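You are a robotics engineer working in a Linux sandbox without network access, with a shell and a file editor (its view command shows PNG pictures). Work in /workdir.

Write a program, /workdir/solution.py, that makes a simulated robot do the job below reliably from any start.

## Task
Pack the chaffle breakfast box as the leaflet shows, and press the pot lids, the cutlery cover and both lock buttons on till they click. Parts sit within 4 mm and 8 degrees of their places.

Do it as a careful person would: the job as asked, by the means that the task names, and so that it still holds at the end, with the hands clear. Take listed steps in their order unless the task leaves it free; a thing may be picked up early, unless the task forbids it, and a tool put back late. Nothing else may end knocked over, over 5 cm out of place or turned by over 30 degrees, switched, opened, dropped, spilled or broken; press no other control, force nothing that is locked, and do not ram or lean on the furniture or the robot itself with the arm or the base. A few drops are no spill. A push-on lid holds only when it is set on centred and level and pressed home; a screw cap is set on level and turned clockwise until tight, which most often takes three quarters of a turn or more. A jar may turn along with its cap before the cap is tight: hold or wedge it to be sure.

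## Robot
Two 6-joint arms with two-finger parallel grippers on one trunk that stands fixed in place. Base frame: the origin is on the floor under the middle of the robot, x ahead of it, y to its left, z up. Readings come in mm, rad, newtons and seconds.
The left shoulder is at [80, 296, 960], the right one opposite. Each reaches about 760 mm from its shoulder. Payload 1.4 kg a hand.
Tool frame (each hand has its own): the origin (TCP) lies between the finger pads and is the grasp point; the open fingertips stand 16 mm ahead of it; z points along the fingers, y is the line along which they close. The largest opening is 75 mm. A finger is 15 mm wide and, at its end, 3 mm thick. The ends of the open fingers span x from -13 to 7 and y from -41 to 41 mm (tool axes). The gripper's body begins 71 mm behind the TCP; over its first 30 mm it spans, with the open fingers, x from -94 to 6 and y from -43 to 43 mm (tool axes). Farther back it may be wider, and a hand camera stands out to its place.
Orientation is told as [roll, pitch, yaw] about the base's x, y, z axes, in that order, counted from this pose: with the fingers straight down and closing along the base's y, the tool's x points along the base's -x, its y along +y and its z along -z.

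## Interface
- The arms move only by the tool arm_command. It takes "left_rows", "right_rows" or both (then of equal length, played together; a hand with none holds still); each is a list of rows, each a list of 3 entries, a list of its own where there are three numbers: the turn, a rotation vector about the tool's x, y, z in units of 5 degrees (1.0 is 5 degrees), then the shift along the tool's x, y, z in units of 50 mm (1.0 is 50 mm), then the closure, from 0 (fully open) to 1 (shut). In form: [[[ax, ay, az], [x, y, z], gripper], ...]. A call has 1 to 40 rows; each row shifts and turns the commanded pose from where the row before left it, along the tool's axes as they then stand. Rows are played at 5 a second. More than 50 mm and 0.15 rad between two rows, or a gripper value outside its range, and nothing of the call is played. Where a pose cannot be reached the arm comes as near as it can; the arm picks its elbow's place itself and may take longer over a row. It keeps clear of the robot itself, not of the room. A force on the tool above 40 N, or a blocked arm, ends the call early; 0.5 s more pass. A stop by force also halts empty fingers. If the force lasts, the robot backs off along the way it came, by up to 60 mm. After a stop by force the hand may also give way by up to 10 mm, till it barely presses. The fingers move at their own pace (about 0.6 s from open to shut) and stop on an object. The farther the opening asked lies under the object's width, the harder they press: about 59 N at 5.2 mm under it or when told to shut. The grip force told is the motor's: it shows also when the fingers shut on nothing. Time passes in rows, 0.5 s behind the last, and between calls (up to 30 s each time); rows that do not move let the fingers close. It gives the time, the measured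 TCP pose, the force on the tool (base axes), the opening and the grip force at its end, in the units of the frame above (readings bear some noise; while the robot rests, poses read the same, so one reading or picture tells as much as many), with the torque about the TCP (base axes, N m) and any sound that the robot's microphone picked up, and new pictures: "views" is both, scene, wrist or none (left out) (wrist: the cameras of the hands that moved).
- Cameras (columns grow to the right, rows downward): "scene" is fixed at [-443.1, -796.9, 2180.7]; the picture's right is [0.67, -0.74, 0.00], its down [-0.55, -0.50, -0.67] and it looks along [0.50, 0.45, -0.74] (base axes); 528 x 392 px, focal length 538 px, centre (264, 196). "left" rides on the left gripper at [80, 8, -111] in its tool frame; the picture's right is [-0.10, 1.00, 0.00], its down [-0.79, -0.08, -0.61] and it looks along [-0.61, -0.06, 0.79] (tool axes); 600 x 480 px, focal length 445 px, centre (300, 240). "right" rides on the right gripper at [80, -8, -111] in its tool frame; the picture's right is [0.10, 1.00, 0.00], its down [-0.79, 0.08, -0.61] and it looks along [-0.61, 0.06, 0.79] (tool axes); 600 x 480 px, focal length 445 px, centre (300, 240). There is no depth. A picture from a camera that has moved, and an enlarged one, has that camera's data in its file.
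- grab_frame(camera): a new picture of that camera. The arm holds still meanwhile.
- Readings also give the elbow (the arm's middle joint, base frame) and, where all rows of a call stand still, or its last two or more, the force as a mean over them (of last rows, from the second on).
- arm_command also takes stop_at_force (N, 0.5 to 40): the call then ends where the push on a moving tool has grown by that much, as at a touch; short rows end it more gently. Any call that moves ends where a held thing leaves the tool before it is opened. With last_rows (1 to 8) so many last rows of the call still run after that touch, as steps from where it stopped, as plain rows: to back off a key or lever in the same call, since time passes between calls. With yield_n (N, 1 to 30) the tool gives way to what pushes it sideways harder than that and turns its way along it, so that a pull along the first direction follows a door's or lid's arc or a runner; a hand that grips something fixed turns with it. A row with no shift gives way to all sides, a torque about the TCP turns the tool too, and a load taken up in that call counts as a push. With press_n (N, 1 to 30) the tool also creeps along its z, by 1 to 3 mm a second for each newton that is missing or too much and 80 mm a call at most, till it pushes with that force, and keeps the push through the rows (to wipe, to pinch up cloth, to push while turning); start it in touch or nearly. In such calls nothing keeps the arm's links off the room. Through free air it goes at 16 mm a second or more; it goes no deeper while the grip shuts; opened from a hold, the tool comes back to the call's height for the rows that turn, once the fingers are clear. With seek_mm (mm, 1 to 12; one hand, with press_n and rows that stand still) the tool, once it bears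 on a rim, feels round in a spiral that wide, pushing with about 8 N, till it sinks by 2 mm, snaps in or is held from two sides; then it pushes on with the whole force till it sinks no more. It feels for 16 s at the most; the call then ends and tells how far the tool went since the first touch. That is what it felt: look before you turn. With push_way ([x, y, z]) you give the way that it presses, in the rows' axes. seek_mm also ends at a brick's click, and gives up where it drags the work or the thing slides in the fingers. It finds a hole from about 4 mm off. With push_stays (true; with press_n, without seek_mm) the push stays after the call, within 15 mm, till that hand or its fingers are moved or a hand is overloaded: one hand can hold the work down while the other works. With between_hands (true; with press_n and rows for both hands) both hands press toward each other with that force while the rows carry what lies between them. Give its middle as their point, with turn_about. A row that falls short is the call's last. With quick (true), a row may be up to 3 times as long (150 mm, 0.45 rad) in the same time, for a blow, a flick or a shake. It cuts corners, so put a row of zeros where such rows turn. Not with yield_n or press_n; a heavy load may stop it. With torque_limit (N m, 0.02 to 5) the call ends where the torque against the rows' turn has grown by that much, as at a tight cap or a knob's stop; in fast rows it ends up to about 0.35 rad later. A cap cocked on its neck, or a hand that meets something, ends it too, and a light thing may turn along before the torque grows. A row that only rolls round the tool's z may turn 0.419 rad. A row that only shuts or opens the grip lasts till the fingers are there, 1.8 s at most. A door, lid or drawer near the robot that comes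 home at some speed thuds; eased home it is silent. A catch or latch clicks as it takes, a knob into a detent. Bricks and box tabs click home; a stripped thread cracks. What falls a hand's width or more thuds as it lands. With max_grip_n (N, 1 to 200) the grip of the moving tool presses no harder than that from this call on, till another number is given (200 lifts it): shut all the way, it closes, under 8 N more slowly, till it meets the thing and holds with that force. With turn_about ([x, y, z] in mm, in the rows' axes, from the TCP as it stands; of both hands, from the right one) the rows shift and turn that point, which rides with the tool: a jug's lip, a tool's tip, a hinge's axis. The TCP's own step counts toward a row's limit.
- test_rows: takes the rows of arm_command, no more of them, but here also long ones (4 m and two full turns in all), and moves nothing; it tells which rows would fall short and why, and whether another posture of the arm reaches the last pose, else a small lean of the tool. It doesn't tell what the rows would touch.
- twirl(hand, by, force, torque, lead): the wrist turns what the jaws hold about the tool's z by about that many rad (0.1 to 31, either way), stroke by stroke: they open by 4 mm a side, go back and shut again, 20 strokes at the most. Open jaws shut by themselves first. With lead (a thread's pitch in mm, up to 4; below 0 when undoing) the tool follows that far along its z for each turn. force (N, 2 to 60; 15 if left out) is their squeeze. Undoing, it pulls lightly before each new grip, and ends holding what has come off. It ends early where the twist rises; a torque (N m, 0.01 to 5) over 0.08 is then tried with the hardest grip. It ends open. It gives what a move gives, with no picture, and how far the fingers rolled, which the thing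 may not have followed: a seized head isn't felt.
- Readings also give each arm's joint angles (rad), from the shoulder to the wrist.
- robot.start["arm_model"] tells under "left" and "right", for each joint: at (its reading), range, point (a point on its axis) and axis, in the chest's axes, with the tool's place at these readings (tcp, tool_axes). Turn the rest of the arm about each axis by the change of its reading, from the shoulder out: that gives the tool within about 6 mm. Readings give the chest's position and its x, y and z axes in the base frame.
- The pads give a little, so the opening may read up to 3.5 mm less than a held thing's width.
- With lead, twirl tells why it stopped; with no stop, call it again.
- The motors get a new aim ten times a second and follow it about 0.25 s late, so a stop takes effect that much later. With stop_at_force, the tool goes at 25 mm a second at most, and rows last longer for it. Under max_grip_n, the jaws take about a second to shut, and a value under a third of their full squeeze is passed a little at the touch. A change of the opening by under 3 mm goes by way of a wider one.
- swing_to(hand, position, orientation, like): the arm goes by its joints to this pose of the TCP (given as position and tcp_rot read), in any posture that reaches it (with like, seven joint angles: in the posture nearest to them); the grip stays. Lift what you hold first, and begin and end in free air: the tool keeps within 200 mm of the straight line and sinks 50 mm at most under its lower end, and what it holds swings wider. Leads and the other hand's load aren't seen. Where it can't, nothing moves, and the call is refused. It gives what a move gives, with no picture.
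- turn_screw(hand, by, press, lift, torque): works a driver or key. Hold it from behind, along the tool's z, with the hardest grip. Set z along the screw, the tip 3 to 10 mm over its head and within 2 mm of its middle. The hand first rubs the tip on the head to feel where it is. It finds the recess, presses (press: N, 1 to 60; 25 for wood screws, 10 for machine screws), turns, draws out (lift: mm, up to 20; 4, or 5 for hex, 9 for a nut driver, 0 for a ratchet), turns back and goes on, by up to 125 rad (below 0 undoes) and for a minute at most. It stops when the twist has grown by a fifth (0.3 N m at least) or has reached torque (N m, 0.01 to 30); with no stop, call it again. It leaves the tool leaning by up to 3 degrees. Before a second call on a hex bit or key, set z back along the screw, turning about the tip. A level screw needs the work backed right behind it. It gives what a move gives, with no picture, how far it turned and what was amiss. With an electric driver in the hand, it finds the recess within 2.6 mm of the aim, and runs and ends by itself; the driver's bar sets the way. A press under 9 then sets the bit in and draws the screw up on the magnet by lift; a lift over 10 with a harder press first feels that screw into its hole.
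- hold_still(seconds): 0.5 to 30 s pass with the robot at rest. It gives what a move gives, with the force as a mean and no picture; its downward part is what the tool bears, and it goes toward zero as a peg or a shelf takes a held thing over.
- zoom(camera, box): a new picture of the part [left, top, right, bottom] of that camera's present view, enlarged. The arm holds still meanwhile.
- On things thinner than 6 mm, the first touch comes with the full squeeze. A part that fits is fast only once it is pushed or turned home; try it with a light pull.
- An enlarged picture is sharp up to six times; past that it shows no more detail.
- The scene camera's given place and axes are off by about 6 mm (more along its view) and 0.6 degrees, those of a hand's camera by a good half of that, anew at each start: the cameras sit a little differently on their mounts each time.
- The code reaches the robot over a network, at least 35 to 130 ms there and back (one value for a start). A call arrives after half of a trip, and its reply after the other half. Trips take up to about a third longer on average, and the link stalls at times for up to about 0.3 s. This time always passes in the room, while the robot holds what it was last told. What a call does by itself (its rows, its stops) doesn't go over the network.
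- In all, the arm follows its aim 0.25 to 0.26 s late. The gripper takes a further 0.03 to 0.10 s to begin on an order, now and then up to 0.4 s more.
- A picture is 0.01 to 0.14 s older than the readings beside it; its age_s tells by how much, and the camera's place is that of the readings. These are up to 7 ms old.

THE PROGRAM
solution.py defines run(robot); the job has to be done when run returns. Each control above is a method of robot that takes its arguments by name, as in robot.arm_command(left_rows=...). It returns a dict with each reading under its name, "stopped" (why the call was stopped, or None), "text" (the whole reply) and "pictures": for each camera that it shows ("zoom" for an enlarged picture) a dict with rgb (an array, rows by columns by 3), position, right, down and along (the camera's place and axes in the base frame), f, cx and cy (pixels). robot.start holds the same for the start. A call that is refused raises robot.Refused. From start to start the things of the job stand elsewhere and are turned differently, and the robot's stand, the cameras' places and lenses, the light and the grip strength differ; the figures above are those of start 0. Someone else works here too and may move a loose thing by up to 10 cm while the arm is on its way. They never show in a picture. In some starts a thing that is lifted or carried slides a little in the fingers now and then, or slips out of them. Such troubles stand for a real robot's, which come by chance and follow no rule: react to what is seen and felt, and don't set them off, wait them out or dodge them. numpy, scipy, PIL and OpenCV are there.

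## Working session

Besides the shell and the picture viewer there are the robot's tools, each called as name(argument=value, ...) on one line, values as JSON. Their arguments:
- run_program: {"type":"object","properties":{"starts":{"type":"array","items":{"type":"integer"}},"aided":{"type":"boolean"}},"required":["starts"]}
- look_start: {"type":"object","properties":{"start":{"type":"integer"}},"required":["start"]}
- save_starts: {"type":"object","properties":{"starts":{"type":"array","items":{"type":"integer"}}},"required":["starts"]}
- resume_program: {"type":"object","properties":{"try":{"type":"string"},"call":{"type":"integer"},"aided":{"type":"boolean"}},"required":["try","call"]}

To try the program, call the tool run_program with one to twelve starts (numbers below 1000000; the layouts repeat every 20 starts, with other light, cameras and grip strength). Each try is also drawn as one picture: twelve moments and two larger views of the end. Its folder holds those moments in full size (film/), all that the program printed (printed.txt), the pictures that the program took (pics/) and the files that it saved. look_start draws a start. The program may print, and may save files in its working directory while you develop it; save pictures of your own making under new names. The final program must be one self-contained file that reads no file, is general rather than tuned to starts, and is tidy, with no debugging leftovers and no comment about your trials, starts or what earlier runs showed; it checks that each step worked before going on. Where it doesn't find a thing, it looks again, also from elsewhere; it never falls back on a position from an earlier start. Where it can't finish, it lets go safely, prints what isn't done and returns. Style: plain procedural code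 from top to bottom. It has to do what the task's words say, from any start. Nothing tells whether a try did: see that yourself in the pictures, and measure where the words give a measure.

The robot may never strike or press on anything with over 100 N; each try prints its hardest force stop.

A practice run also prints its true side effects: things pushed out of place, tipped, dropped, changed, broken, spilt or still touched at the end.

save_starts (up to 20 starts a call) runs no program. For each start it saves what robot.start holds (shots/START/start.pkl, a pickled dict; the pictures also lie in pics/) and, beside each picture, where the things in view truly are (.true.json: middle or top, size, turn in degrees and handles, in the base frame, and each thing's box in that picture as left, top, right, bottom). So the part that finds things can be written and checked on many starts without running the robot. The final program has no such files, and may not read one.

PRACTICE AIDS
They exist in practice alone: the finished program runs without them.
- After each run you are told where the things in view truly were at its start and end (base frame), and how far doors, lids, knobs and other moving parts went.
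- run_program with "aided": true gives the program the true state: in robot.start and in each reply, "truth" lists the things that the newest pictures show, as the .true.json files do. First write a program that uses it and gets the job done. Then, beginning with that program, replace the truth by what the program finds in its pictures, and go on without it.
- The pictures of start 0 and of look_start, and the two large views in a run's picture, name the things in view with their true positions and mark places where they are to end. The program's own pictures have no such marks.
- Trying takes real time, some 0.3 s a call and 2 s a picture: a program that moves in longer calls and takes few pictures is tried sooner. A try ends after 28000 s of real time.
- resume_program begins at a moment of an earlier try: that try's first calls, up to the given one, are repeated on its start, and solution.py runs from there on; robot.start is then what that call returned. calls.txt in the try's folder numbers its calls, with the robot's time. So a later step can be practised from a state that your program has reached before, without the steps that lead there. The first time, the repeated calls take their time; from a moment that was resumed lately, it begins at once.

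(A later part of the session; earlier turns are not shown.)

```bash
cd /workdir; ls; wc -l src/*; cat src/j_handling.py
```

```text
ck
dev
pics
runs
shots
solution.py
src
start0
states
   157 src/a_geometry.py
   134 src/b_models.py
   268 src/c_arm.py
   237 src/d_space.py
   351 src/e_vision.py
   141 src/f_looking.py
   242 src/g_finding.py
   343 src/h_grips.py
   318 src/i_observing.py
   575 src/j_handling.py
   420 src/k_job.py
  3186 total


# ---------------------------------------------------------------- handling a part

SQUEEZE = {'sausage': 25, 'chaffle': 25, 'syrup pot': 35, 'cheese pot': 35}
ENTRY = {'long divider': 58, 'short divider': 58, 'sausage': 9, 'ice pack': 58, 'chaffle': 15, 'syrup pot': 7, 'cheese pot': 7,
         'pot lid': 9, 'lid': 16, 'button': 11, 'fork': 13, 'spoon': 13, 'cover': 10}
TIP = (0, 0, FINGERTIP)
PRESSED = ('pot lid', 'button', 'cover')
PRESSING = 18.                     # so far below a touch, the stretched arm presses with a few newtons
NUDGES = np.array(sorted(itertools.product(range(-4, 5), (-1.5, 0, 1.5), range(-5, 3)), key=lambda v: norm(np.multiply(v, [1, 2, 1]))))


def hands_for(pose):
    return [hand for hand in SIDE if norm((pose[:3, 3] - shoulder(hand))[:2]) < 800]


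def hover_over(hand, tool, least, maps):
    """The lowest pose, at least so far above a tool pose, in which the hand and its load are clear of everything."""
    tools = shift(z=np.r_[np.arange(least, 135, 8), np.arange(least, 0, -8)]) @ tool
    q = solve_joints(hand, tools)
    good = np.flatnonzero(joint_room(hand, q) > 0.005)
    if not len(good):
        return links(hand, raised(hand, solve_joints(hand, tool, 0.9999), least))[6]
    return tools[good[np.minimum(headroom(hand, q[good], maps), 4).argmax()]]


def rise(hand, least=HOVER, speed=90.):
    glide(hand, hover_over(hand, tool_pose(hand), least, relief()), speed)


def lower(hand, goal, heights, point=(0, 0, 0)):
    """Goes down by way of heights above a pose until something is in the way; tells how far above the pose it ends.

    Where the tool stays behind, it is asked once more, since that may be the joints' friction alone.
    """
    for height in heights:
        for beyond in (0, 3):
            slide(hand, shift(z=height - beyond) @ goal, 40. if height > 0 else 25.)
            left = (apply(tool_pose(hand), [point]) - apply(goal, [point]))[0, 2]
            if left < max(height, -1) + 4.5:
                break
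        if left > height + 5.5:
            break
    return left


def press(hand, goal, point, heard):
    """Pushes a point that rides with the tool down, harder and harder, until there has been a new click; tells how high it stays.

    The push then ends without a pull, which would undo the click.
    """
    arm, aside = ARMS[hand], np.zeros(3)
    for force in (6, 11, 16, 21, 26):
        spot = apply(tool_pose(hand), [point])[0]
        miss = spot - apply(goal, [point])[0]
        aside = aside - 0.5 * miss * [1, 1, 0]
        q = solve_joints(hand, shift(*aside[:2], miss[2]) @ goal)
        if joint_room(hand, q) < 0 or norm(miss[:2]) > 6 or WORLD['heard'] > heard:
            break
        torques = joint_screws(hand, links(hand, q)).T @ np.r_[0, 0, -force, np.cross(spot, [0, 0, -force])]
        aim = np.clip(read_joints(hand, q) + arm['sag'] + torques / STIFFNESS + STICTION * np.tanh(torques / 500), LOW, HIGH)
        if norm((links(hand, aim)[6] - links(hand, arm['q'])[6])[:3, 3]) > 80:
            break
        send(hand, in_rows(hand, [arm['aim'], aim], 0.15), rest=1)
    left = (apply(tool_pose(hand), [point]) - apply(goal, [point]))[0, 2]
    slide(hand, shift(z=-1.5) @ tool_pose(hand))
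    return left


def touch_top(part):
    """Sets the shut fingertips on top of a part; returns the hand and its tool's pose, which is none if no hand gets there."""
    top, maps = centre_of(part) + [0, 0, KINDS[part['kind']]['size'][2] / 2], relief()
    tools = screw(RANDOM.normal(size=(2000, 6)) * [0, 0, 0, 0.3, 0.3, 0]) @ about(2, RANDOM.uniform(0, 2 * np.pi, 2000)) @ about(1, np.pi)
    tools = shift(*top) @ tools @ shift(z=-FINGERTIP)
    marks = {hand: rate(hand, shift(z=6) @ tools, 0., 0., maps, HOVER) for hand in SIDE}
    hand = max(marks, key=lambda h: marks[h].max())
    if not np.isfinite(marks[hand].max()):
        return hand, None
    tool = tools[marks[hand].argmax()]
    grip(hand, 0)
    travel(hand, solve_joints(hand, hover_over(hand, tool, 25, maps)), maps)
    settle(hand, shift(z=8) @ tool, 1., 4, point=TIP)
    lower(hand, tool, (-3,), TIP)
    return hand, tool


def press_home(part):
    """Presses on top of a part with the shut fingertips; tells whether it clicked."""
    heard = WORLD['heard']
    hand, tool = touch_top(part)
    if tool is not None:
        press(hand, tool, TIP, heard)
        rise(hand)
    return WORLD['heard'] > heard


def shove(part, way, slack):
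    """Draws a part that leaves no room for fingers along the box's floor, with the fingertips pressed on it; returns the hand.

    The hand goes farther by so many mm of slack, which the arm takes up before the part moves.
    """
    hand, tool = touch_top(part)
    if tool is not None:
        slide(hand, shift(z=-10) @ tool, 20.)
        start, aim, gone = apply(tool_pose(hand), [TIP])[0], np.zeros(3), np.zeros(3)
        for _ in range(3):
            aim += 0.9 * (way + slack * unit(way) - gone)
            slide(hand, shift(*aim[:2], -10) @ tool, 20.)
            gone = apply(tool_pose(hand), [TIP])[0] - start
        slide(hand, shift(z=4) @ tool_pose(hand), 20.)
        follow(part, shift(*0.5 * way) @ part['pose'])
        rise(hand, 40)
    return hand


def attach(hand, part, grips, grasp):
    """Notes that a hand holds a part; of the turns that leave the part alike, it is taken to be upright to the hand."""
    grasps = grasp @ KINDS[part['kind']]['alike']
    part.update(hand=hand, on=None, grasp=grasps[grasps[:, 2, 2].round(3).argmin()], which=grips['which'][0], width=grips['width'][0],
                seen=False, found=False, heard=np.inf)
    ARMS[hand]['part'] = part


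def let_go(hand, spare):
    """Opens the fingers so much wider than their part; where something is in their way, they ease off from it."""
    part = ARMS[hand]['part']
    update_held()
    grip(hand, part['width'] + spare)
    if ARMS[hand]['opening'] < min(part['width'] + spare, FULL_OPENING) - 1.2:
        grip(hand, ARMS[hand]['opening'] - 1)
    ARMS[hand]['part'] = part['hand'] = None


def in_hand(part):
    """The grip in which a part is held, as a table of one."""
    return dict(which=np.array([part['which']]), grip=inverse(part['grasp'])[None], width=np.array([part['width']]), mark=np.zeros(1))


def feels(hand, width):
    """Whether the shut fingers have something of about this width between them."""
    return ARMS[hand]['opening'] > max(width - 8, 0.9)


def check_hold(part):
    """Gives the part up for lost unless it is felt between the fingers."""
    hand = part['hand']
    if not feels(hand, part['width']):
        let_go(hand, 15)
        part['lost'] = True
        raise Setback(f'the {part["kind"]} is not in the {hand} hand')


def last_look(hand, part, tool, maps):
    """Finds a part anew from close to a tool pose; returns what leads from the hand's computed pose to its true one.

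    A fair fit is trusted only after the part has been looked for from elsewhere.
    """
    views, base = [look_ahead(hand, part, hover_over(hand, tool, HOVER, maps), maps)], part.get('on')
    loose = 1.5 if part['pose'][2, 3] > TABLE + 1.5 and not base or part['kind'] in ('chaffle', 'sausage') else 0.5
    warps, supports = observe(views, bearers(base) + [(part, resting(part, 3, 3, loose))])
    part['doubted'] = not part.get('doubted') and not supports[-1] > (0.55 if base or part['kind'] in ('box', 'cheese pot') else 0.72)
    if part['doubted'] or supports[-1] < 0.42:
        lowest(part)['lost'] = part['lost'] = True
        raise Setback(f'the {part["kind"]} is not where it was')
    part['found'] = supports[-1] > 0.55
    return warps[hand]


def tip_in(hand, part, pose, grips, maps):
    """Closes slanting fingers while they draw back, so that a part tips about its foot and comes to lie between them.

    The pose is the part's as the arm reckons. Returns the tool's new pose, its pose on the part and the slant that is left;
    none if there is no room.
    """
    name, start, count = part['kind'], tool_pose(hand), 2000
    moves = RANDOM.normal(size=(count, 6)) * [8, 0, 10, 0.1, 0.2, 0.1] * RANDOM.choice([0.3, 1], (count, 1))
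    tools, poses, along = start @ screw(moves * [0, 0, 0, 1, 1, 1]), np.tile(np.eye(4), (count, 1, 1)), grips['grip'][0, 0, 3]
    across = tools[:, :3, 1] * np.sign(start[:3, 1] @ pose[:3, 1])
    level = unit(np.cross(across, [0, 0, 1]))
    poses[:, :3] = np.stack([level, across, np.cross(level, across), apply(pose, [[along, 0, 0]]) - along * level], -1)
    poses[:, 2, 3] += abs(across[:, 2]) * grips['width'][0] / 2
    tools[:, :3, 3] = apply(poses, [grips['grip'][0, :3, 3]])[:, 0] + moves[:, :3] @ start[:3, :3].T
    holds = shape_grips(name, np.zeros(count, int), inverse(poses) @ tools)
    tools = poses @ holds['grip']
    marks = holds['mark'] + np.minimum(backing(name, holds['grip']), 45) / 10 - norm(unscrew(inverse(start) @ tools) / [40, 40, 40, 0.4, 0.4, 0.4])
    marks[(comfort(hand, tools) < 0.05) | (clearance(tools, holds['width'], maps) < 2)] = -np.inf
    if not np.isfinite(marks.max()):
        return None
    grip(hand, ARMS[hand]['opening'], 15)
    for _ in range(2):
        with contextlib.suppress(Setback):
            slide(hand, tools[marks.argmax()], 25., closing=max((1 - ARMS[hand]['closure']) * FULL_OPENING - grips['width'][0] - 6, 0))
    return tools[marks.argmax()], holds['grip'][marks.argmax()], np.zeros(6)


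def grab(hand, part, grips):
    """Brings the fingers round a part, after a last look at it, and shuts them; returns the part's pose in the hand."""
    name, maps = part['kind'], relief()
    tool, opening = (v[0, 0] for v in taking(part, maps)['tools'](grips, grips['take']))
    on_part, before, width, span = inverse(part['pose']) @ tool, centre_of(part), grips['width'][0], grips['span'][0]
    grip(hand, opening)
    warp = last_look(hand, part, tool, maps)
    nudges, maps = on_part @ shift(*NUDGES.T * (1 if KINDS[name]['size'][2] > 40 else 0.3)), relief()
    serves = (comfort(hand, inverse(warp) @ part['pose'] @ nudges) > 0) & (clearance(part['pose'] @ nudges, np.full(len(nudges), opening), maps) > 0)
    if not serves.any() or norm(centre_of(part) - before) > 25:
        raise Setback(f'the {name} has shifted')
    on_part = nudges[serves.argmax()]
    goal = inverse(warp) @ part['pose'] @ on_part
    hover = hover_over(hand, goal, HOVER, maps)
    if norm(unscrew(inverse(tool_pose(hand)) @ hover) * [1, 1, 1, 100, 100, 100]) > 10:
        travel(hand, solve_joints(hand, hover), maps)
    depth = max(apply(part['pose'], KINDS[name]['hull'])[:, 2].max() - apply(goal, fingers(opening))[:, 2].min(), 0)
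    if settle(hand, shift(z=min(depth + 4, HOVER)) @ goal, 1.2, 3)[2] > 6 or lower(hand, goal, np.linspace(depth, 0, int(depth / 14) + 2)[1:]) > 5:
        ARMS[hand]['shunned'].append(goal)
        glide(hand, shift(z=max((tool_pose(hand) - hover)[2, 3] + 25, 0)) @ hover, 60.)
        check_around(part)
        raise Setback(f'the fingers met something beside the {name}')
    settle(hand, goal, 1., 3, 30.)
    turn = unscrew(inverse(grips['grip'][0]) @ grips['tool'][0])
    if name in ('chaffle', 'ice pack') and abs(goal[2, 1]) > 0.25 and part['pose'][2, 2] > 0.98 and not part.get('on'):
        goal, on_part, turn = tip_in(hand, part, goal @ inverse(on_part), grips, relief([part])) or (goal, on_part, turn)
    grip(hand, 0, min(SQUEEZE.get(name, 200), 200 if grips['sound'][0] else 15))
    turn = turn * np.clip((span - ARMS[hand]['opening']) / max(span - width - 2, 0.1), 0, 1)
    grasp = screw(unscrew(inverse(tool_pose(hand)) @ goal) * [1, 0, 1, 0, 1, 0]) @ screw(turn) @ inverse(on_part)
    pushed = lowest(part) if lowest(part)['kind'] == 'stand' else part
    follow(pushed, upright(tool_pose(hand) @ grasp @ inverse(part['pose']), centre_of(part)) @ pushed['pose'])
    if not feels(hand, width) or ARMS[hand]['opening'] > span + (2.5 if grips['sound'][0] else 5):
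        ARMS[hand]['shunned'].append(goal)
        part['lost'] = len(ARMS[hand]['shunned']) > 1
        grip(hand, opening)
        raise Setback(f'the fingers did not shut on the {name}')
    attach(hand, part, grips, grasp)
    return grasp


def upright(move, point):
    """What is left of a move if a point keeps its height and only turns about the vertical count."""
    return shift(*apply(move, [point])[0, :2], 0) @ about(2, unscrew(move)[5]) @ shift(*-point[:2], 0)


def unwedge(hand, stand):
    """Rights a held divider that leans outward in an outer slot, since the stand would hang on it as on a clamp."""
    foot = inverse(stand['pose']) @ tool_pose(hand) @ ARMS[hand]['part']['grasp']
    outward, pivot = np.sign(foot[1, 3]) * (abs(foot[1, 3]) > 16), stand['pose'] @ shift(*foot[:3, 3])
    tool = pivot @ about(0, foot[1, 2] + 0.02 * outward) @ inverse(pivot) @ tool_pose(hand)
    if outward * foot[1, 2] > 0.04 and comfort(hand, shift(z=np.array([0, HOVER])) @ tool).min() > 0:
        settle(hand, tool, 1.5, 2, 25.)


def lift_out(hand, part, sound, stand=None):
    """Lifts a part that has been grabbed. One that has to turn into the fingers is held lightly until it hangs free.

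    If the stand comes up with a divider, both are put back.
    """
    if stand and sound:
        unwedge(hand, stand)
    start = tool_pose(hand)
    if not sound:
        slide(hand, hover_over(hand, start, 30 if 'divider' in part['kind'] else 12, [WORLD['fixtures']]), 30.)
        grip(hand, 0, SQUEEZE.get(part['kind'], 40))
    rise(hand, HOVER if sound else 25, 60.)
    check_hold(part)
    if stand and came_along(hand, stand, tool_pose(hand) @ inverse(start)):
        settle(hand, shift(z=28) @ start, 1.5, 3, 40.)
        lower(hand, start, (18, 9, 1))
        let_go(hand, 12)
        part['on'], stand['lost'] = stand, True
        rise(hand)
        raise Setback(f'the stand came up with the {part["kind"]}')
    part['seen'] = find_in_hand(part, [take(hand)])


def drag(hand, tool, load, pose):
    """Draws what the hand holds over the table, which brings a load to a pose or as near as the tool gets, and lets go."""
    handle = ARMS[hand]['part']
    before = handle['pose']
    try:
        slide(hand, shift(z=1) @ tool, 45.)
        settle(hand, tool, 1.5, 2, 30.)
    finally:
        let_go(hand, 12)
        handle['pose'] = before
        follow(load, upright(tool_pose(hand) @ inverse(tool), pose[:3, 3]) @ pose)
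    rise(hand)


def overturn(stand, most):
    """By what angle the stand is turned farther than so many degrees from its place."""
    turn = heading(inverse(stand['place']) @ stand['pose'])
    return turn - np.clip(turn, -most * DEG, most * DEG)


def stand_move(hand, stand, part, most):
< truncated lines 318-338 >
...ree], np.full(free.sum(), handle['width'] + 12 * (share == 1)), maps) > 0
        worth[some[~free]] = -np.inf
    move = moves[worth.argmax()]
    return move @ stand['pose'], move @ start


def fetch(part):
    """Turns the stand with a far divider toward the arm and draws it nearer."""
    stand, maps = part['on'], relief()
    options = [(hand, handle, picks(hand, handle, maps)) for handle in riders(stand) for hand in hands_for(handle['pose'])]
    hand, handle, grips = max(options, key=lambda option: top_mark(option[2]))
    if not len(grips['mark']):
        raise Setback(f'no hand can get hold of the {part["kind"]}')
    grab(hand, handle, some_of(grips, [0]))
    handle['on'] = stand
    if ARMS[hand]['opening'] < grips['width'][0] + 3:
        grip(hand, 0)
    pose, tool = stand_move(hand, stand, part, 22 + abs(overturn(stand, 22)) / DEG)
    drag(hand, tool, stand, pose)
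    look_for(stand)


def leaning_tools(away, count):
    """Tool poses that lean the way the arm reaches, with the lowest of the shut fingertips at the origin."""
    yaw, lean, roll = RANDOM.uniform([-0.6, 0.3, -2.1], [0.6, 1.3, 2.1], (count, 3)).T
    tools = about(2, np.arctan2(away[1], away[0]) + yaw) @ about(1, -lean) @ about(2, roll) @ about(1, np.pi)
    tips = apply(tools, finger_corners(1, FINGER[:1]))
    return shift(*-tips[..., :2].mean(1).T, -tips[..., 2].min(1)) @ tools


def sweeps(part, away, count=30000):
    """Strokes through the end of a part, which swing that end toward the arm."""
    tools, points = leaning_tools(away, count), apply(part['pose'], KINDS[part['kind']]['hull'])
    beyond, gap, height, course = RANDOM.uniform([4, 9, 3, 0.3], [20, 22, 28, 0.8], (count, 4)).T
    ahead, top = unit(tools[:, :2, 2]), points[:, 2].max() - TABLE
    sideways = ahead[:, ::-1] * [-1, 1] * RANDOM.choice([-1, 1], (count, 1))
    corners = points[((sideways - 0.3 * ahead) @ points[:, :2].T).argmin(1), :2]
    ways = np.cos(course)[:, None] * sideways - np.sin(course)[:, None] * ahead
    tools = shift(*(corners + beyond[:, None] * ahead - gap[:, None] * ways).T, TABLE + height) @ tools
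    touch, lever = (height - beyond * tools[:, 2, 2] / norm(tools[:, :2, 2])) / top, (centre_of(part)[:2] - corners) @ away
    worth = np.minimum(beyond, 14) / 3 - 5 * touch - 3 * ways @ away + np.minimum(lever, 5) / 6 - 6
    serves = (touch < 0.75) & ((tools[:, :2, 0] * sideways).sum(1) > -0.05) & (ways @ away < -0.2)
    return dict(tool=tools, way=np.c_[ways * (gap + 80)[:, None], 0 * gap], push=0 * gap, gain=0 * gap + 5 * (1 - (part['pose'][:2, 0] @ away) ** 2),
                mark=np.where(serves, worth, -np.inf))


def excess(poses):
    """By how many mm a lying part is too far for a grip; it may be farther where it lies along the arm's reach."""
    aways = [poses[..., :2, 3] - shoulder(hand)[:2] for hand in SIDE]
    return np.min([norm(away) - 510 - 130 * (unit(away) * poses[..., :2, 0]).sum(-1) ** 2 for away in aways], 0)


def pulls(part, away, count=40000):
    """Strokes that hook the fingertips over the far edge of a part and draw it toward the arm; one that stands tips over that way."""
    tools, heights, middle = leaning_tools(away, count), np.zeros(MAP_SIZE, np.float32), part['pose'] @ shift(*KINDS[part['kind']]['middle'])
    stamp(heights, solids_of([part]))
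    aside, beyond, course, length = RANDOM.uniform([-12, 8, -0.7, 40], [12, 26, 0.7, 170], (count, 4)).T
    ahead, stands = unit(tools[:, :2, 2]), middle[2, 2] > 0.9
    spots = middle[:2, 3] + aside[:, None] * ahead[:, ::-1] * [-1, 1]
    inside = (heights[cells(spots[:, None] + np.arange(50)[:, None] * ahead[:, None])] > heights.max() - 4).sum(1)
    ways = -(about(2, course)[:, :2, :2] @ ahead[..., None])[..., 0] * (60 if stands else length[:, None])
    gain = 12 * abs(unit(ways) @ middle[:2, 1]) if stands else (excess(middle) - excess(shift(*ways.T, 0) @ middle)) / 15
    worth = np.minimum(beyond, 20) / 3 - 8 * tools[:, 2, 2] - abs(aside) / 8 - 5 * course ** 2 - 8
    return dict(tool=shift(*(spots + (inside + beyond)[:, None] * ahead).T, heights.max() + 4) @ tools, way=np.c_[ways, 0 * course],
                push=np.full(count, PRESSING + 4), gain=gain, mark=np.where(inside > 0, worth, -np.inf))


def best_stroke(hand, part, away):
    """The stroke that brings a part nearest, cut short where something is in the way."""
    strokes, maps, options = together(pulls(part, away), sweeps(part, away)), relief([part]), []
    strokes['mark'] = rate(hand, strokes['tool'], 0., strokes['mark'], relief(), 25)
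    strokes, lanes = best_of(strokes), np.where(WORLD['table'], maps[1], 2 * TABLE)
    for share in np.linspace(0.1, 1, 10):
        moves = shift(*strokes['way'].T * share)
        tools, poses = moves @ strokes['tool'], shift(z=4) @ moves @ part['pose']
        free = (comfort(hand, tools) > 0) & (clearance(shift(z=-strokes['push'] / 5) @ tools, np.zeros(len(tools)), maps) > 0)
        strokes = some_of(strokes, free & ((above(poses, EDGE_CLOUDS[part['kind']], lanes) > 0) | (norm(moves[:, :3, 3]) < 35)))
        options.append({**strokes, 'way': strokes['way'] * share, 'mark': strokes['mark'] + strokes['gain'] * share})
    options = together(*options)
    return best_of(some_of(options, norm(options['way']) > 30), 1)


def draw_near(part):
    """Brings a part that is too far for a grip nearer, with a stroke of the shut fingertips."""
    hand = min(SIDE, key=lambda h: norm(centre_of(part) - shoulder(h)))
    away, before, maps = unit((centre_of(part) - shoulder(hand))[:2]), centre_of(part), relief()
    stroke = best_stroke(hand, part, away)
    if not len(stroke['mark']):
        raise Setback(f'no hand can get at the {part["kind"]}')
    tool, way, push = stroke['tool'][0], stroke['way'][0], -stroke['push'][0] * np.r_[0.35 * away, 1]
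    grip(hand, 0)
    warp = last_look(hand, part, tool, maps)
    tool = inverse(warp) @ shift(*centre_of(part) - before) @ tool
    travel(hand, solve_joints(hand, hover_over(hand, tool, 25, maps)), maps)
    settle(hand, tool, 1.5, 3, point=TIP)
    part['lost'] = True
    for move in (push, way + push, way + push * [1, 1, 0] - 8 * unit(way) + [0, 0, 4]):
        slide(hand, shift(*move) @ tool, 30.)
    rise(hand, 60)
    follow(part, shift(*0.7 * way) @ part['pose'])
    look_for(part)
    part['lost'] = False


def turn_back(hand, part):
    """Turns the stand back toward its place by its last divider, and lifts that out."""
    stand, grips = part['on'], picks(hand, part, relief())
    maps, middle = relief([stand, part]), centre_of(stand)[:2]
    for share in (1, 0.8, 0.5, 0.25):
        tools = shift(*middle, 0) @ about(2, -share * overturn(stand, 19)) @ shift(*-middle, 0) @ part['pose'] @ grips['grip']
        grips = best_of({**grips, 'mark': grips['mark'] + 3 * (comfort(hand, tools) > 0.1) * (clearance(tools, grips['width'] + 12, maps) > 0)})
    grab(hand, part, some_of(grips, [0]))
    stand['pose'], tool = stand_move(hand, stand, part, 19)
    slide(hand, shift(z=1) @ tool, 45.)
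    settle(hand, tool, 1.5, 2, 30.)
    lift_out(hand, part, grips['sound'][0], stand)


def hand_over(part, plan):
    """Passes a part to the other hand."""
    giver, name, grips = part['hand'], part['kind'], plan['taken']
    taker, maps, width, back = OTHER[giver], relief(), grips['width'][0], backing(name, grips['grip'][0])
    grip(taker, width + 18)
    travel(giver, solve_joints(giver, plan['pose'] @ inverse(part['grasp'])), maps)
    travel(taker, solve_joints(taker, plan['pose'] @ grips['grip'][0] @ shift(z=-back - 30)), maps, rest=1)
    views, before = [take(giver), take(taker)], inverse(part['grasp'])
    check_hold(part)
    find_in_hand(part, views)
    warps, _ = observe(views, [(part, gripped(part))])
    if norm(unscrew(part['grasp'] @ before) * [1, 1, 1, 30, 30, 30]) > 6:
        raise Setback(f'the {name} has slid in the fingers')
    goal = inverse(warps[taker]) @ warps[giver] @ part['pose'] @ grips['grip'][0]
    there = all(norm(settle(taker, goal @ shift(z=-way), 1.2, 4, 40.)) < 4 for way in (back, 0))
    if there:
        grip(taker, 0, SQUEEZE.get(name, 200))
    if not there or not feels(taker, width) or ARMS[taker]['opening'] > width + 5:
        grip(taker, width + 18)
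        withdraw(taker, back + 30)
        raise Setback(f'the {taker} hand did not get the {name}')
    back = backing(name, inverse(part['grasp']))
    let_go(giver, 14)
    attach(taker, part, grips, inverse(grips['grip'][0]))
    withdraw(giver, back + 30)
    travel(giver, home(giver), maps)
    check_hold(part)


def withdraw(hand, way):
    """Goes back along the fingers, so far or as far as the arm can."""
    tools = tool_pose(hand) @ shift(z=-np.arange(way, 0, -5))
    slide(hand, tools[(joint_room(hand, solve_joints(hand, tools)) > 0).argmax()], 80.)


def way_down(part, task):
    """The best way of setting a part down as it is held, in a table that is empty if there is none."""
    best = with_task(part['hand'], in_hand(part), task, more=6)
    if len(best['mark']):
        best = together(best, with_task(part['hand'], in_hand(part), task, best['leave'], more=4))
    return best_of(best, 1)


def look_at_both(hand, part, busy):
    """Pictures of a part from both hands; if it is held, also of where it will be at the given joint angles."""
    update_held()
    cloud = KINDS[part['kind']]['cloud']
    cloud = cloud[::len(cloud) // 20 + 1]
    spots = np.vstack([apply(links(hand, q)[6] @ part['grasp'], cloud) for q in busy] if part['hand'] else [apply(part['pose'], cloud)])
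    return watch(OTHER[hand], spots + [0, 0, 1], busy, around(part)) + [take(hand)]


def came_along(hand, stand, move):
    """Whether the stand is rather seen where a move of the hand would have taken it than where it stood."""
    views, shape, marks = look_at_both(hand, stand, [true_joints(hand)]), KINDS['stand'], []
    maps = [hunting_maps(view, shape, around(stand)) for view in views]
    for pose, spread in ((move @ stand['pose'], np.array([3, 3, 4, 0.12, 0.05, 0.05])), (stand['pose'], np.array([6, 6, 0, 0, 0, 0.08]))):
        marks.append(hunt(shape, pose @ screw(RANDOM.normal(size=(200, 6)) * spread), views, maps, np.diag(spread) / 3, 3)[1][0])
    return marks[0] > marks[1] + 0.1


def roll_to_wall(hand, part, tool):
    """Rolls the ice pack from a tool pose till its foot is at the box's wall, from where it falls clear of the divider's guide."""
    top = apply(part['grasp'], [[0, 0, 50]])[0]
    pivot = shift(*apply(tool, [top])[0]) @ about(2, heading(WORLD['box']['pose']))
    with contextlib.suppress(Setback):
        settle(hand, pivot @ about(0, 4 * DEG) @ inverse(pivot) @ tool, 1., 2, 25., top)


def ease_off_guide(part, seat):
    """Pinches an ice pack that has caught on the divider's guide and lets it fall anew; returns the hand that did it."""
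    maps, box = relief(), WORLD['box']
    hand, grips = max(((hand, picks(hand, part, maps)) for hand in SIDE), key=lambda option: top_mark(option[1]))
    if not len(grips['mark']):
        part['lost'] = True
        raise Setback('no hand can get hold of the ice pack')
    grab(hand, part, some_of(grips, [0]))
    roll_to_wall(hand, part, shift(z=2) @ tool_pose(hand))
    let_go(hand, 4)
    part.update(pose=box['pose'] @ seat, on=box, seat=seat)
    rise(hand, 40)
    return hand


def set_down(part, task, way, base=None):
    """Sets a held part down: into a seat on a base, or on the table."""
    hand, name = part['hand'], part['kind']
    pose, drop = task['poses'](way)[0], task['drop'](way)[0]
    seat = inverse(base['pose']) @ pose if base else pose
    entry = max(ENTRY[name] if base else 0, drop)
    maps, heard = relief(), WORLD['heard']
    tool = shift(z=drop) @ pose @ inverse(part['grasp'])
    travel(hand, solve_joints(hand, hover_over(hand, tool, max(task['lift'] - drop, 10), maps)), maps, rest=1)
    for attempt in range(6):
        before = inverse(part['grasp'])
        both = base or attempt or not part['seen']
        views = look_at_both(hand, part, [true_joints(hand), solve_joints(hand, tool)]) if both else [take(hand)]
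        check_hold(part)
        part['seen'] = find_in_hand(part, views, 0.85 if attempt else 0.7)
        if not part['seen'] and base and attempt:
            part['astray'] = True
            raise Setback(f'the {name} is not to be seen in the hand')
        warps, supports = observe(views, bearers(base) + [(part, gripped(part))])
        if base and np.max(supports[:2 if base['kind'] == 'lid' else 1]) < 0.4:
            WORLD['box']['lost'] = True
            raise Setback('the box is not where it was')
        slid = norm(unscrew(part['grasp'] @ before) * [1, 1, 1, 40, 40, 40]) > 5
        goal = inverse(warps[hand]) @ (base['pose'] if base else np.eye(4)) @ seat @ inverse(part['grasp'])
        if comfort(hand, shift(z=drop) @ goal) < 0 or slid and not np.isfinite(task['judge'](hand, in_hand(part), way)).all():
            raise Setback(f'the {name} has slid in the fingers')
        goal = shift(*RANDOM.normal(size=2) * 0.4 * max(attempt - 1, 0)) @ goal
        point = apply(part['grasp'], [KINDS[name]['middle']])[0]
        off = (apply(tool_pose(hand), [point]) - apply(goal, [point]))[0]
        if base and norm(off[:2]) > 2.5 and off[2] > entry + 8:
            settle(hand, shift(z=off[2]) @ goal, 2., 3, 50., point)
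        settle(hand, shift(z=entry + 4) @ goal, 0.6 if base else 2., 9, 50., point)
        end = drop if drop > 0.5 else -3.5
        heights = [h for h in (entry - 2, entry - 7, *np.linspace(entry - 7, end, int(entry / 16) + 2)[1:-1]) if h > end + 2] + [end]
        try:
            left = lower(hand, goal, heights, point)
            if name in PRESSED and base and (left < entry - 4 or attempt):
                left = press(hand, goal, point, heard) - 1
        except Setback:
            if WORLD['heard'] <= heard or name not in PRESSED:
                raise
        if WORLD['heard'] > heard and name in PRESSED or left < (drop + 3 if base else 7):
            break
        glide(hand, hover_over(hand, goal, max(entry + 10, left + 10, task['lift']), maps), 60.)
        if attempt and not base and part['seen']:
            stamp(WORLD['fixtures'], moved(pose, [solid(block(-25, 25, -25, 25, 0, left))]))
            raise Setback(f'something is in the way of the {name}')
    else:
        rise(hand, 10)
        part['jams'] = part.get('jams', 0) + 1
        part['astray'] = WORLD['box']['lost'] = part['jams'] % 2 == 0
        raise Setback(f'the {name} does not go in')
    if name == 'ice pack' and base:
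        roll_to_wall(hand, part, shift(z=drop) @ goal)
    elif drop <= 0.5 and not (name in PRESSED and base):
        slide(hand, shift(z=(tool_pose(hand) - goal)[2, 3]) @ goal)
    let_go(hand, RELEASE.get(name, 4) if base else 10)
    part.update(pose=(base['pose'] if base else np.eye(4)) @ seat, on=base, seat=seat, heard=heard)
    rise(hand, max(40, TABLE + RIM + 8 - apply(tool_pose(hand), [TIP])[0, 2]) if base else 40)
```

```bash
cd /workdir; cat src/c_arm.py
```

```text
# ---------------------------------------------------------------- the arms

SIDE = {'left': 1, 'right': -1}
OTHER = {'left': 'right', 'right': 'left'}
LOW = np.array([-2.583, -1.536, 0.49, -1.536, 0.25, -2.059])
HIGH = np.array([3.019, 2.059, 3.054, 1.536, 2.89, 2.059])
STICTION = np.array([0.12, 0.4, 0.3, 0.3, 0.25, 0.2]) * DEG
BACKLASH = np.array([0.12, 0.05, 0.05, 0.05, 0.05, 0.05]) * DEG
STIFFNESS = np.array([80, 80, 80, 30, 10, 10]) * 1e3
FULL_OPENING = 75.
FINGERTIP = 16.
FINGER = np.array([[16, -6, 5, 2.5], [-10, -30, 5.5, 6.5], [-20, -39, 6, 10], [-52, -68, 6, 23.5],
                   [-71, -94, 6, 24]])       # z, least x, greatest x, thickness
ARMS = {}
WORLD = {}


def shoulder(hand):
    return ARMS[hand]['base'][:3, 3]


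def set_errors(hand, errors):
    """Takes over an arm's errors; 'skew' leads from the frame of its readings to the true one."""
    nominal = shift(60, 300 * SIDE[hand], 960)
    base = nominal @ screw([*errors[30:], 0])
    ARMS[hand].update(errors=errors, base=base, skew=base @ inverse(nominal))


def links(hand, q):
    """The frames of the six joints and of the tool."""
    s, q = SIDE[hand], np.moveaxis(np.asarray(q, float), -1, 0)
    steps = [ARMS[hand]['base'] @ about(2, -s * q[0]), shift(20) @ about(1, q[1]),
             shift(z=264) @ about(1, q[2] - np.pi / 2), shift(245, 0, 60) @ about(1, q[3] - np.pi / 2),
             shift(z=-74) @ about(0, s * (q[4] - np.pi / 2)), about(2, s * q[5]),
             shift(-44, 0, -166.3) @ about(1, np.pi)]
    return list(itertools.accumulate(steps, np.matmul))


def joint_screws(hand, frames):
    """How each joint moves the tool, as six columns of screws in the base frame."""
    s = SIDE[hand]
    axes = np.array([F[:3, k] * sign for F, k, sign in zip(frames, (2, 1, 1, 1, 0, 2), (-s, 1, 1, 1, s, s))])
    return np.c_[np.cross([F[:3, 3] for F in frames[:6]], axes), axes].T


def solve_joints(hand, tool, straightest=np.inf):
    """The joint angles for a tool pose; not a number where it is out of reach, unless the elbow's cosine is capped."""
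    s, tool = SIDE[hand], inverse(ARMS[hand]['base']) @ tool
    wrist = apply(tool, [[-44, 0, -166.3]])[..., 0, :]
    swing = np.arctan2(wrist[..., 1], wrist[..., 0])
    M = about(2, -swing) @ tool @ about(1, np.pi)
    pitch = np.arctan2(M[..., 0, 2], M[..., 2, 2])
    out, up = norm(wrist[..., :2]) - 20 + 74 * np.sin(pitch), wrist[..., 2] + 74 * np.cos(pitch)
    upper, fore = 264, np.hypot(245, 60)
    with np.errstate(invalid='ignore'):
        bend = np.arccos(np.minimum((out ** 2 + up ** 2 - upper ** 2 - fore ** 2) / (2 * upper * fore), straightest))
    lift = np.arctan2(out, up) - np.arctan2(fore * np.sin(bend), upper + fore * np.cos(bend))
    elbow = bend + np.arctan2(60, 245)
    return np.stack([-s * swing, lift, elbow, pitch - lift - elbow + np.pi,
                     np.pi / 2 - s * np.arcsin(np.clip(M[..., 1, 2], -1, 1)),
                     s * np.arctan2(M[..., 1, 0], M[..., 1, 1])], -1)


def error_terms(hand, q, slack):
    """What a joint's true angle differs by from its reading: offset, sag, backlash, side of the load."""
    F = links(hand, q)
    p = [M[:3, 3] for M in F]
    centres = np.array([p[0], (p[1] + p[2]) / 2, (p[2] + p[3]) / 2, 0.3 * p[3] + 0.7 * p[4], p[4],
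                        apply(F[6], [[-44, 0, -90]])[0]])
    force = np.outer([0, 1.47, 0.98, 0.47, 0.4, 0.55], [0, 0, -9.81e-3])
    load = np.cumsum(np.c_[force, np.cross(centres, force)][::-1], 0)[::-1]
    torque = (load * joint_screws(hand, F).T).sum(1)
    return np.hstack([np.diag(v) for v in (np.ones(6), torque, slack, np.tanh(torque / 0.05))])


def true_joints(hand, q=None):
    arm = ARMS[hand]
    q = arm['q'] if q is None else q
    return q + error_terms(hand, q, arm['slack']) @ arm['errors'][6:30]


def read_joints(hand, true):
    """What the joints read when they truly stand at these angles."""
    return true + (true - ARMS[hand]['errors'][6:12]) - true_joints(hand, true - ARMS[hand]['errors'][6:12])


def tool_pose(hand):
    return links(hand, true_joints(hand))[6]


def joint_room(hand, q):
    """How far true joint angles are from the nearest limit; below zero where they cannot be had."""
    reading = q - ARMS[hand]['errors'][6:12]
    room = np.minimum(reading - LOW, HIGH - reading).min(-1)
    return np.nan_to_num(np.minimum(room, q[..., 2] - LOW[2]), nan=-1.)


def nominal_mount(hand):
    s = SIDE[hand]
    along = unit(np.array([-0.6064, -0.0591 * s, 0.793]))
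    down = unit(np.cross(along, [-0.097 * s, 0.9953, 0]))
    M = shift(80.4, 7.8 * s, -111)
    M[:3, :3] = np.c_[np.cross(down, along), down, along]
    return M


def mount(hand):
    return nominal_mount(hand) @ screw(ARMS[hand]['errors'][:6])


def finger_corners(side, rows):
    return np.array([(x, side * y, z) for z, x0, x1, thick in rows for x in (x0, x1) for y in (0, thick)])


FINGER_SOLIDS = {s: [solid(finger_corners(s, rows), 1.5) for rows in (FINGER[:3], FINGER[2:])] for s in (1, -1)}
BODY = [block(-94, 6, -44, 44, -101, -71), block(-74, -14, -30, 30, -200, -101)]
CAMERA = [block(74, 102, -22, 22, -134, -106), block(-14, 76, -6, 6, -130, -112)]
BODY_SOLIDS = [solid(corners, 4) for corners in (block(-94, 6, -62, 62, -101, -62), BODY[1])]
CAMERA_SOLIDS = [solid(corners, 4) for corners in CAMERA]
LINK_SOLIDS = {1: solid(block(-35, 35, -35, 35, -30, 294)), 2: solid(block(-30, 275, -35, 35, -20, 90)),
               3: solid(block(-35, 35, -35, 35, -100, 30))}


def arm_solids(frames, opening, camera=True):
    parts = BODY_SOLIDS + (CAMERA_SOLIDS if camera else [])
    for s in (1, -1):
        parts = parts + moved(shift(y=s * opening / 2), FINGER_SOLIDS[s])
    return moved(frames[6], parts) + [moved(frames[k], [body])[0] for k, body in LINK_SOLIDS.items() if camera]


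def read(reply):
    """Takes over the readings of a reply, and counts the clicks that were heard; a pop is a click undone."""
    sounds = ' '.join(re.findall(r'heard:(.*)', reply.get('text', '')))
    WORLD['heard'] += len(re.findall('click|snap', sounds)) - sounds.count('pop')
    WORLD['time'] = reply.get('t', WORLD['time'])
    for hand, arm in ARMS.items():
        if hand + '_position' in reply:
            M = shift(*reply[hand + '_position'])
            M[:3, :3] = Rotation.from_euler('xyz', reply[hand + '_tcp_rot']).as_matrix()
            q = solve_joints(hand, arm['skew'] @ M @ about(1, np.pi), 0.9999)
            arm['slack'] = np.clip(arm['slack'] + (q - arm.get('q', q)) / BACKLASH, -1, 1)
            arm.update(q=q, opening=reply[hand + '_opening'], force=np.array(reply[hand + '_wrist_force']))
    return reply


def resync(hand):
    """Sets the commanded pose to the one that is read, so that it is known again."""
    arm, robot = ARMS[hand], WORLD['robot']
    arm['aim'] = arm['q'].copy()
    M = inverse(arm['skew']) @ links(hand, arm['aim'])[6] @ about(1, np.pi)
    try:
        read(robot.swing_to(hand=hand, position=M[:3, 3].tolist(),
                            orientation=Rotation.from_matrix(M[:3, :3]).as_euler('xyz').tolist()))
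    except robot.Refused:
        pass


def send(hand, path=(), rest=0, closing=0., **options):
    """Plays commanded joint angles, one set a row, and then some rows at rest; the fingers close by so many mm meanwhile.

    An empty hand that is stopped because a thing has left it goes on from there.
    """
    arm = ARMS[hand]
    path = [arm['aim']] + list(path)
    path = np.array(path + [path[-1]] * rest)
    tools = links(hand, path)[6]
    steps = unscrew(inverse(tools[:-1]) @ tools[1:])
    closures = np.clip(arm['closure'] + np.linspace(0, closing / FULL_OPENING, len(steps)), 0, 1).tolist()
    rows = [[(v[3:] / (5 * DEG)).round(6).tolist(), (v[:3] / 50).round(6).tolist(), closure] for v, closure in zip(steps, closures)]
    arm['closure'] = closures[-1]
    for first in range(0, len(rows), 40):
        try:
            reply = read(WORLD['robot'].arm_command(**{hand + '_rows': rows[first:first + 40]}, **options))
        except WORLD['robot'].Refused as refusal:
            raise Setback(f'the {hand} arm refused a move') from refusal
        arm['aim'] = path[min(first + 40, len(rows))]
        why = reply['stopped'] or ''.join(re.findall('out of reach.*', reply['text']))
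        if why:
            resync(hand)
            if 'left the tool' in why and not arm['part']:
                ahead = path[norm(path - arm['aim']).argmin():]
                return send(hand, np.vstack([in_rows(hand, [arm['aim'], ahead[0]], 1.), ahead[1:]]), **options)
            arm['shunned'].append(tools[-1])
            raise Setback(f'the {hand} arm stopped: {why}')
    return reply


def in_step(hand):
    """Waits for an arm in free air that lags. If it stays behind, its command is not what it was thought to be and is set anew."""
    arm = ARMS[hand]
    if abs(arm['aim'] - arm['q']).max() > 2.4 * DEG:
        send(hand, rest=4)
    if abs(arm['aim'] - arm['q']).max() <= 2.4 * DEG:
        return True
    resync(hand)
    arm['sag'] = np.zeros(6)
    return False


def in_rows(hand, corners, pace, gently=False):
    """Cuts a path through joint angles into rows, at a share of the greatest speed; gently eases in and out."""
    dense = np.vstack([np.linspace(a, b, 25)[1:] for a, b in zip(corners, corners[1:])])
    dense = np.vstack([corners[0], dense])
    tools = links(hand, dense)[6]
    steps = unscrew(inverse(tools[:-1]) @ tools[1:])
    cost = np.max([norm(steps[:, :3]) / 48, norm(steps[:, 3:]) / 0.143, abs(np.diff(dense, axis=0)).max(1) / 0.25], 0)
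    done = np.r_[0, np.cumsum(cost + 1e-9)] / pace
    marks = np.linspace(0, done[-1], int(done[-1]) + 2)[1:]
    if gently:
        marks = np.convolve(np.r_[0, 0, marks, done[-1], done[-1]], np.ones(3) / 3, 'valid')
    return np.array([np.interp(marks, done, column) for column in dense.T]).T


def grip(hand, opening, force=200):
    """Opens or shuts the fingers. A thing that turns between them may end the call early, so it is repeated."""
    ARMS[hand]['closure'] = float(np.clip(1 - opening / FULL_OPENING, 0, 1))
    try:
        send(hand, rest=1, max_grip_n=force)
    except Setback:
        send(hand, rest=1, max_grip_n=force)


def straight(hand, start, goal, pieces=6):
    """True joint angles along the straight way between two tool poses."""
    step = unscrew(inverse(start) @ goal)
    return solve_joints(hand, start @ screw(np.linspace(0, 1, pieces + 1)[:, None] * step), 0.9999)


def slide(hand, goal, speed=60., **options):
    """Moves the tool straight to a pose (speed in mm/s), with each joint led by its friction."""
    arm = ARMS[hand]
    way = straight(hand, tool_pose(hand), goal)
    room = joint_room(hand, way)
    if room[-1] < -0.03 or room.min() < min(room[0], 0) - 0.03:
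        raise Setback(f'the {hand} arm cannot go straight there')
    make_way(hand, way[1:])
    way = way + np.linspace(arm['q'] - way[0], read_joints(hand, way[-1]) - way[-1], len(way))
    rows = in_rows(hand, way, min(speed / 240, 0.8))
    lead = STICTION * np.tanh(np.diff(rows, axis=0, prepend=way[:1]) / (0.15 * DEG))
    rows = np.clip(rows + lead + arm['sag'], LOW - [0, 0, 0.03, 0, 0, 0], HIGH)
    send(hand, np.vstack([in_rows(hand, [arm['aim'], rows[0]], 1.), rows[1:]]), **options)
    return lead[-1]


def glide(hand, goal, speed=90.):
    """Slides to a pose in free air. Where the tool ends well off it, the arm's sag is taken anew and it is asked again."""
    arm = ARMS[hand]
    for _ in range(3):
        lead = slide(hand, goal, speed)
        if norm((tool_pose(hand) - goal)[:3, 3]) < 8:
            break
        if in_step(hand):
            arm['sag'] = np.clip(arm['aim'] - lead - arm['q'], -1.5 * DEG, 1.5 * DEG)


def settle(hand, goal, tolerance=0.7, tries=5, speed=60., point=(0, 0, 0)):
    """Slides to a pose and repeats it, asking a little less each time, until a point that rides with the tool reads there."""
    arm = ARMS[hand]
    for done in range(tries):
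        lead = slide(hand, goal, speed)
        miss = (apply(tool_pose(hand), [point]) - apply(goal, [point]))[0]
        if norm(miss) > 18:
            break
        arm['sag'] = np.clip(0.6 * arm['sag'] + 0.4 * (arm['aim'] - lead - arm['q']), -1.5 * DEG, 1.5 * DEG)
        if norm(miss * [1, 1, 0.6]) < tolerance * (1 + 0.04 * done ** 2):
            break
    return miss
```

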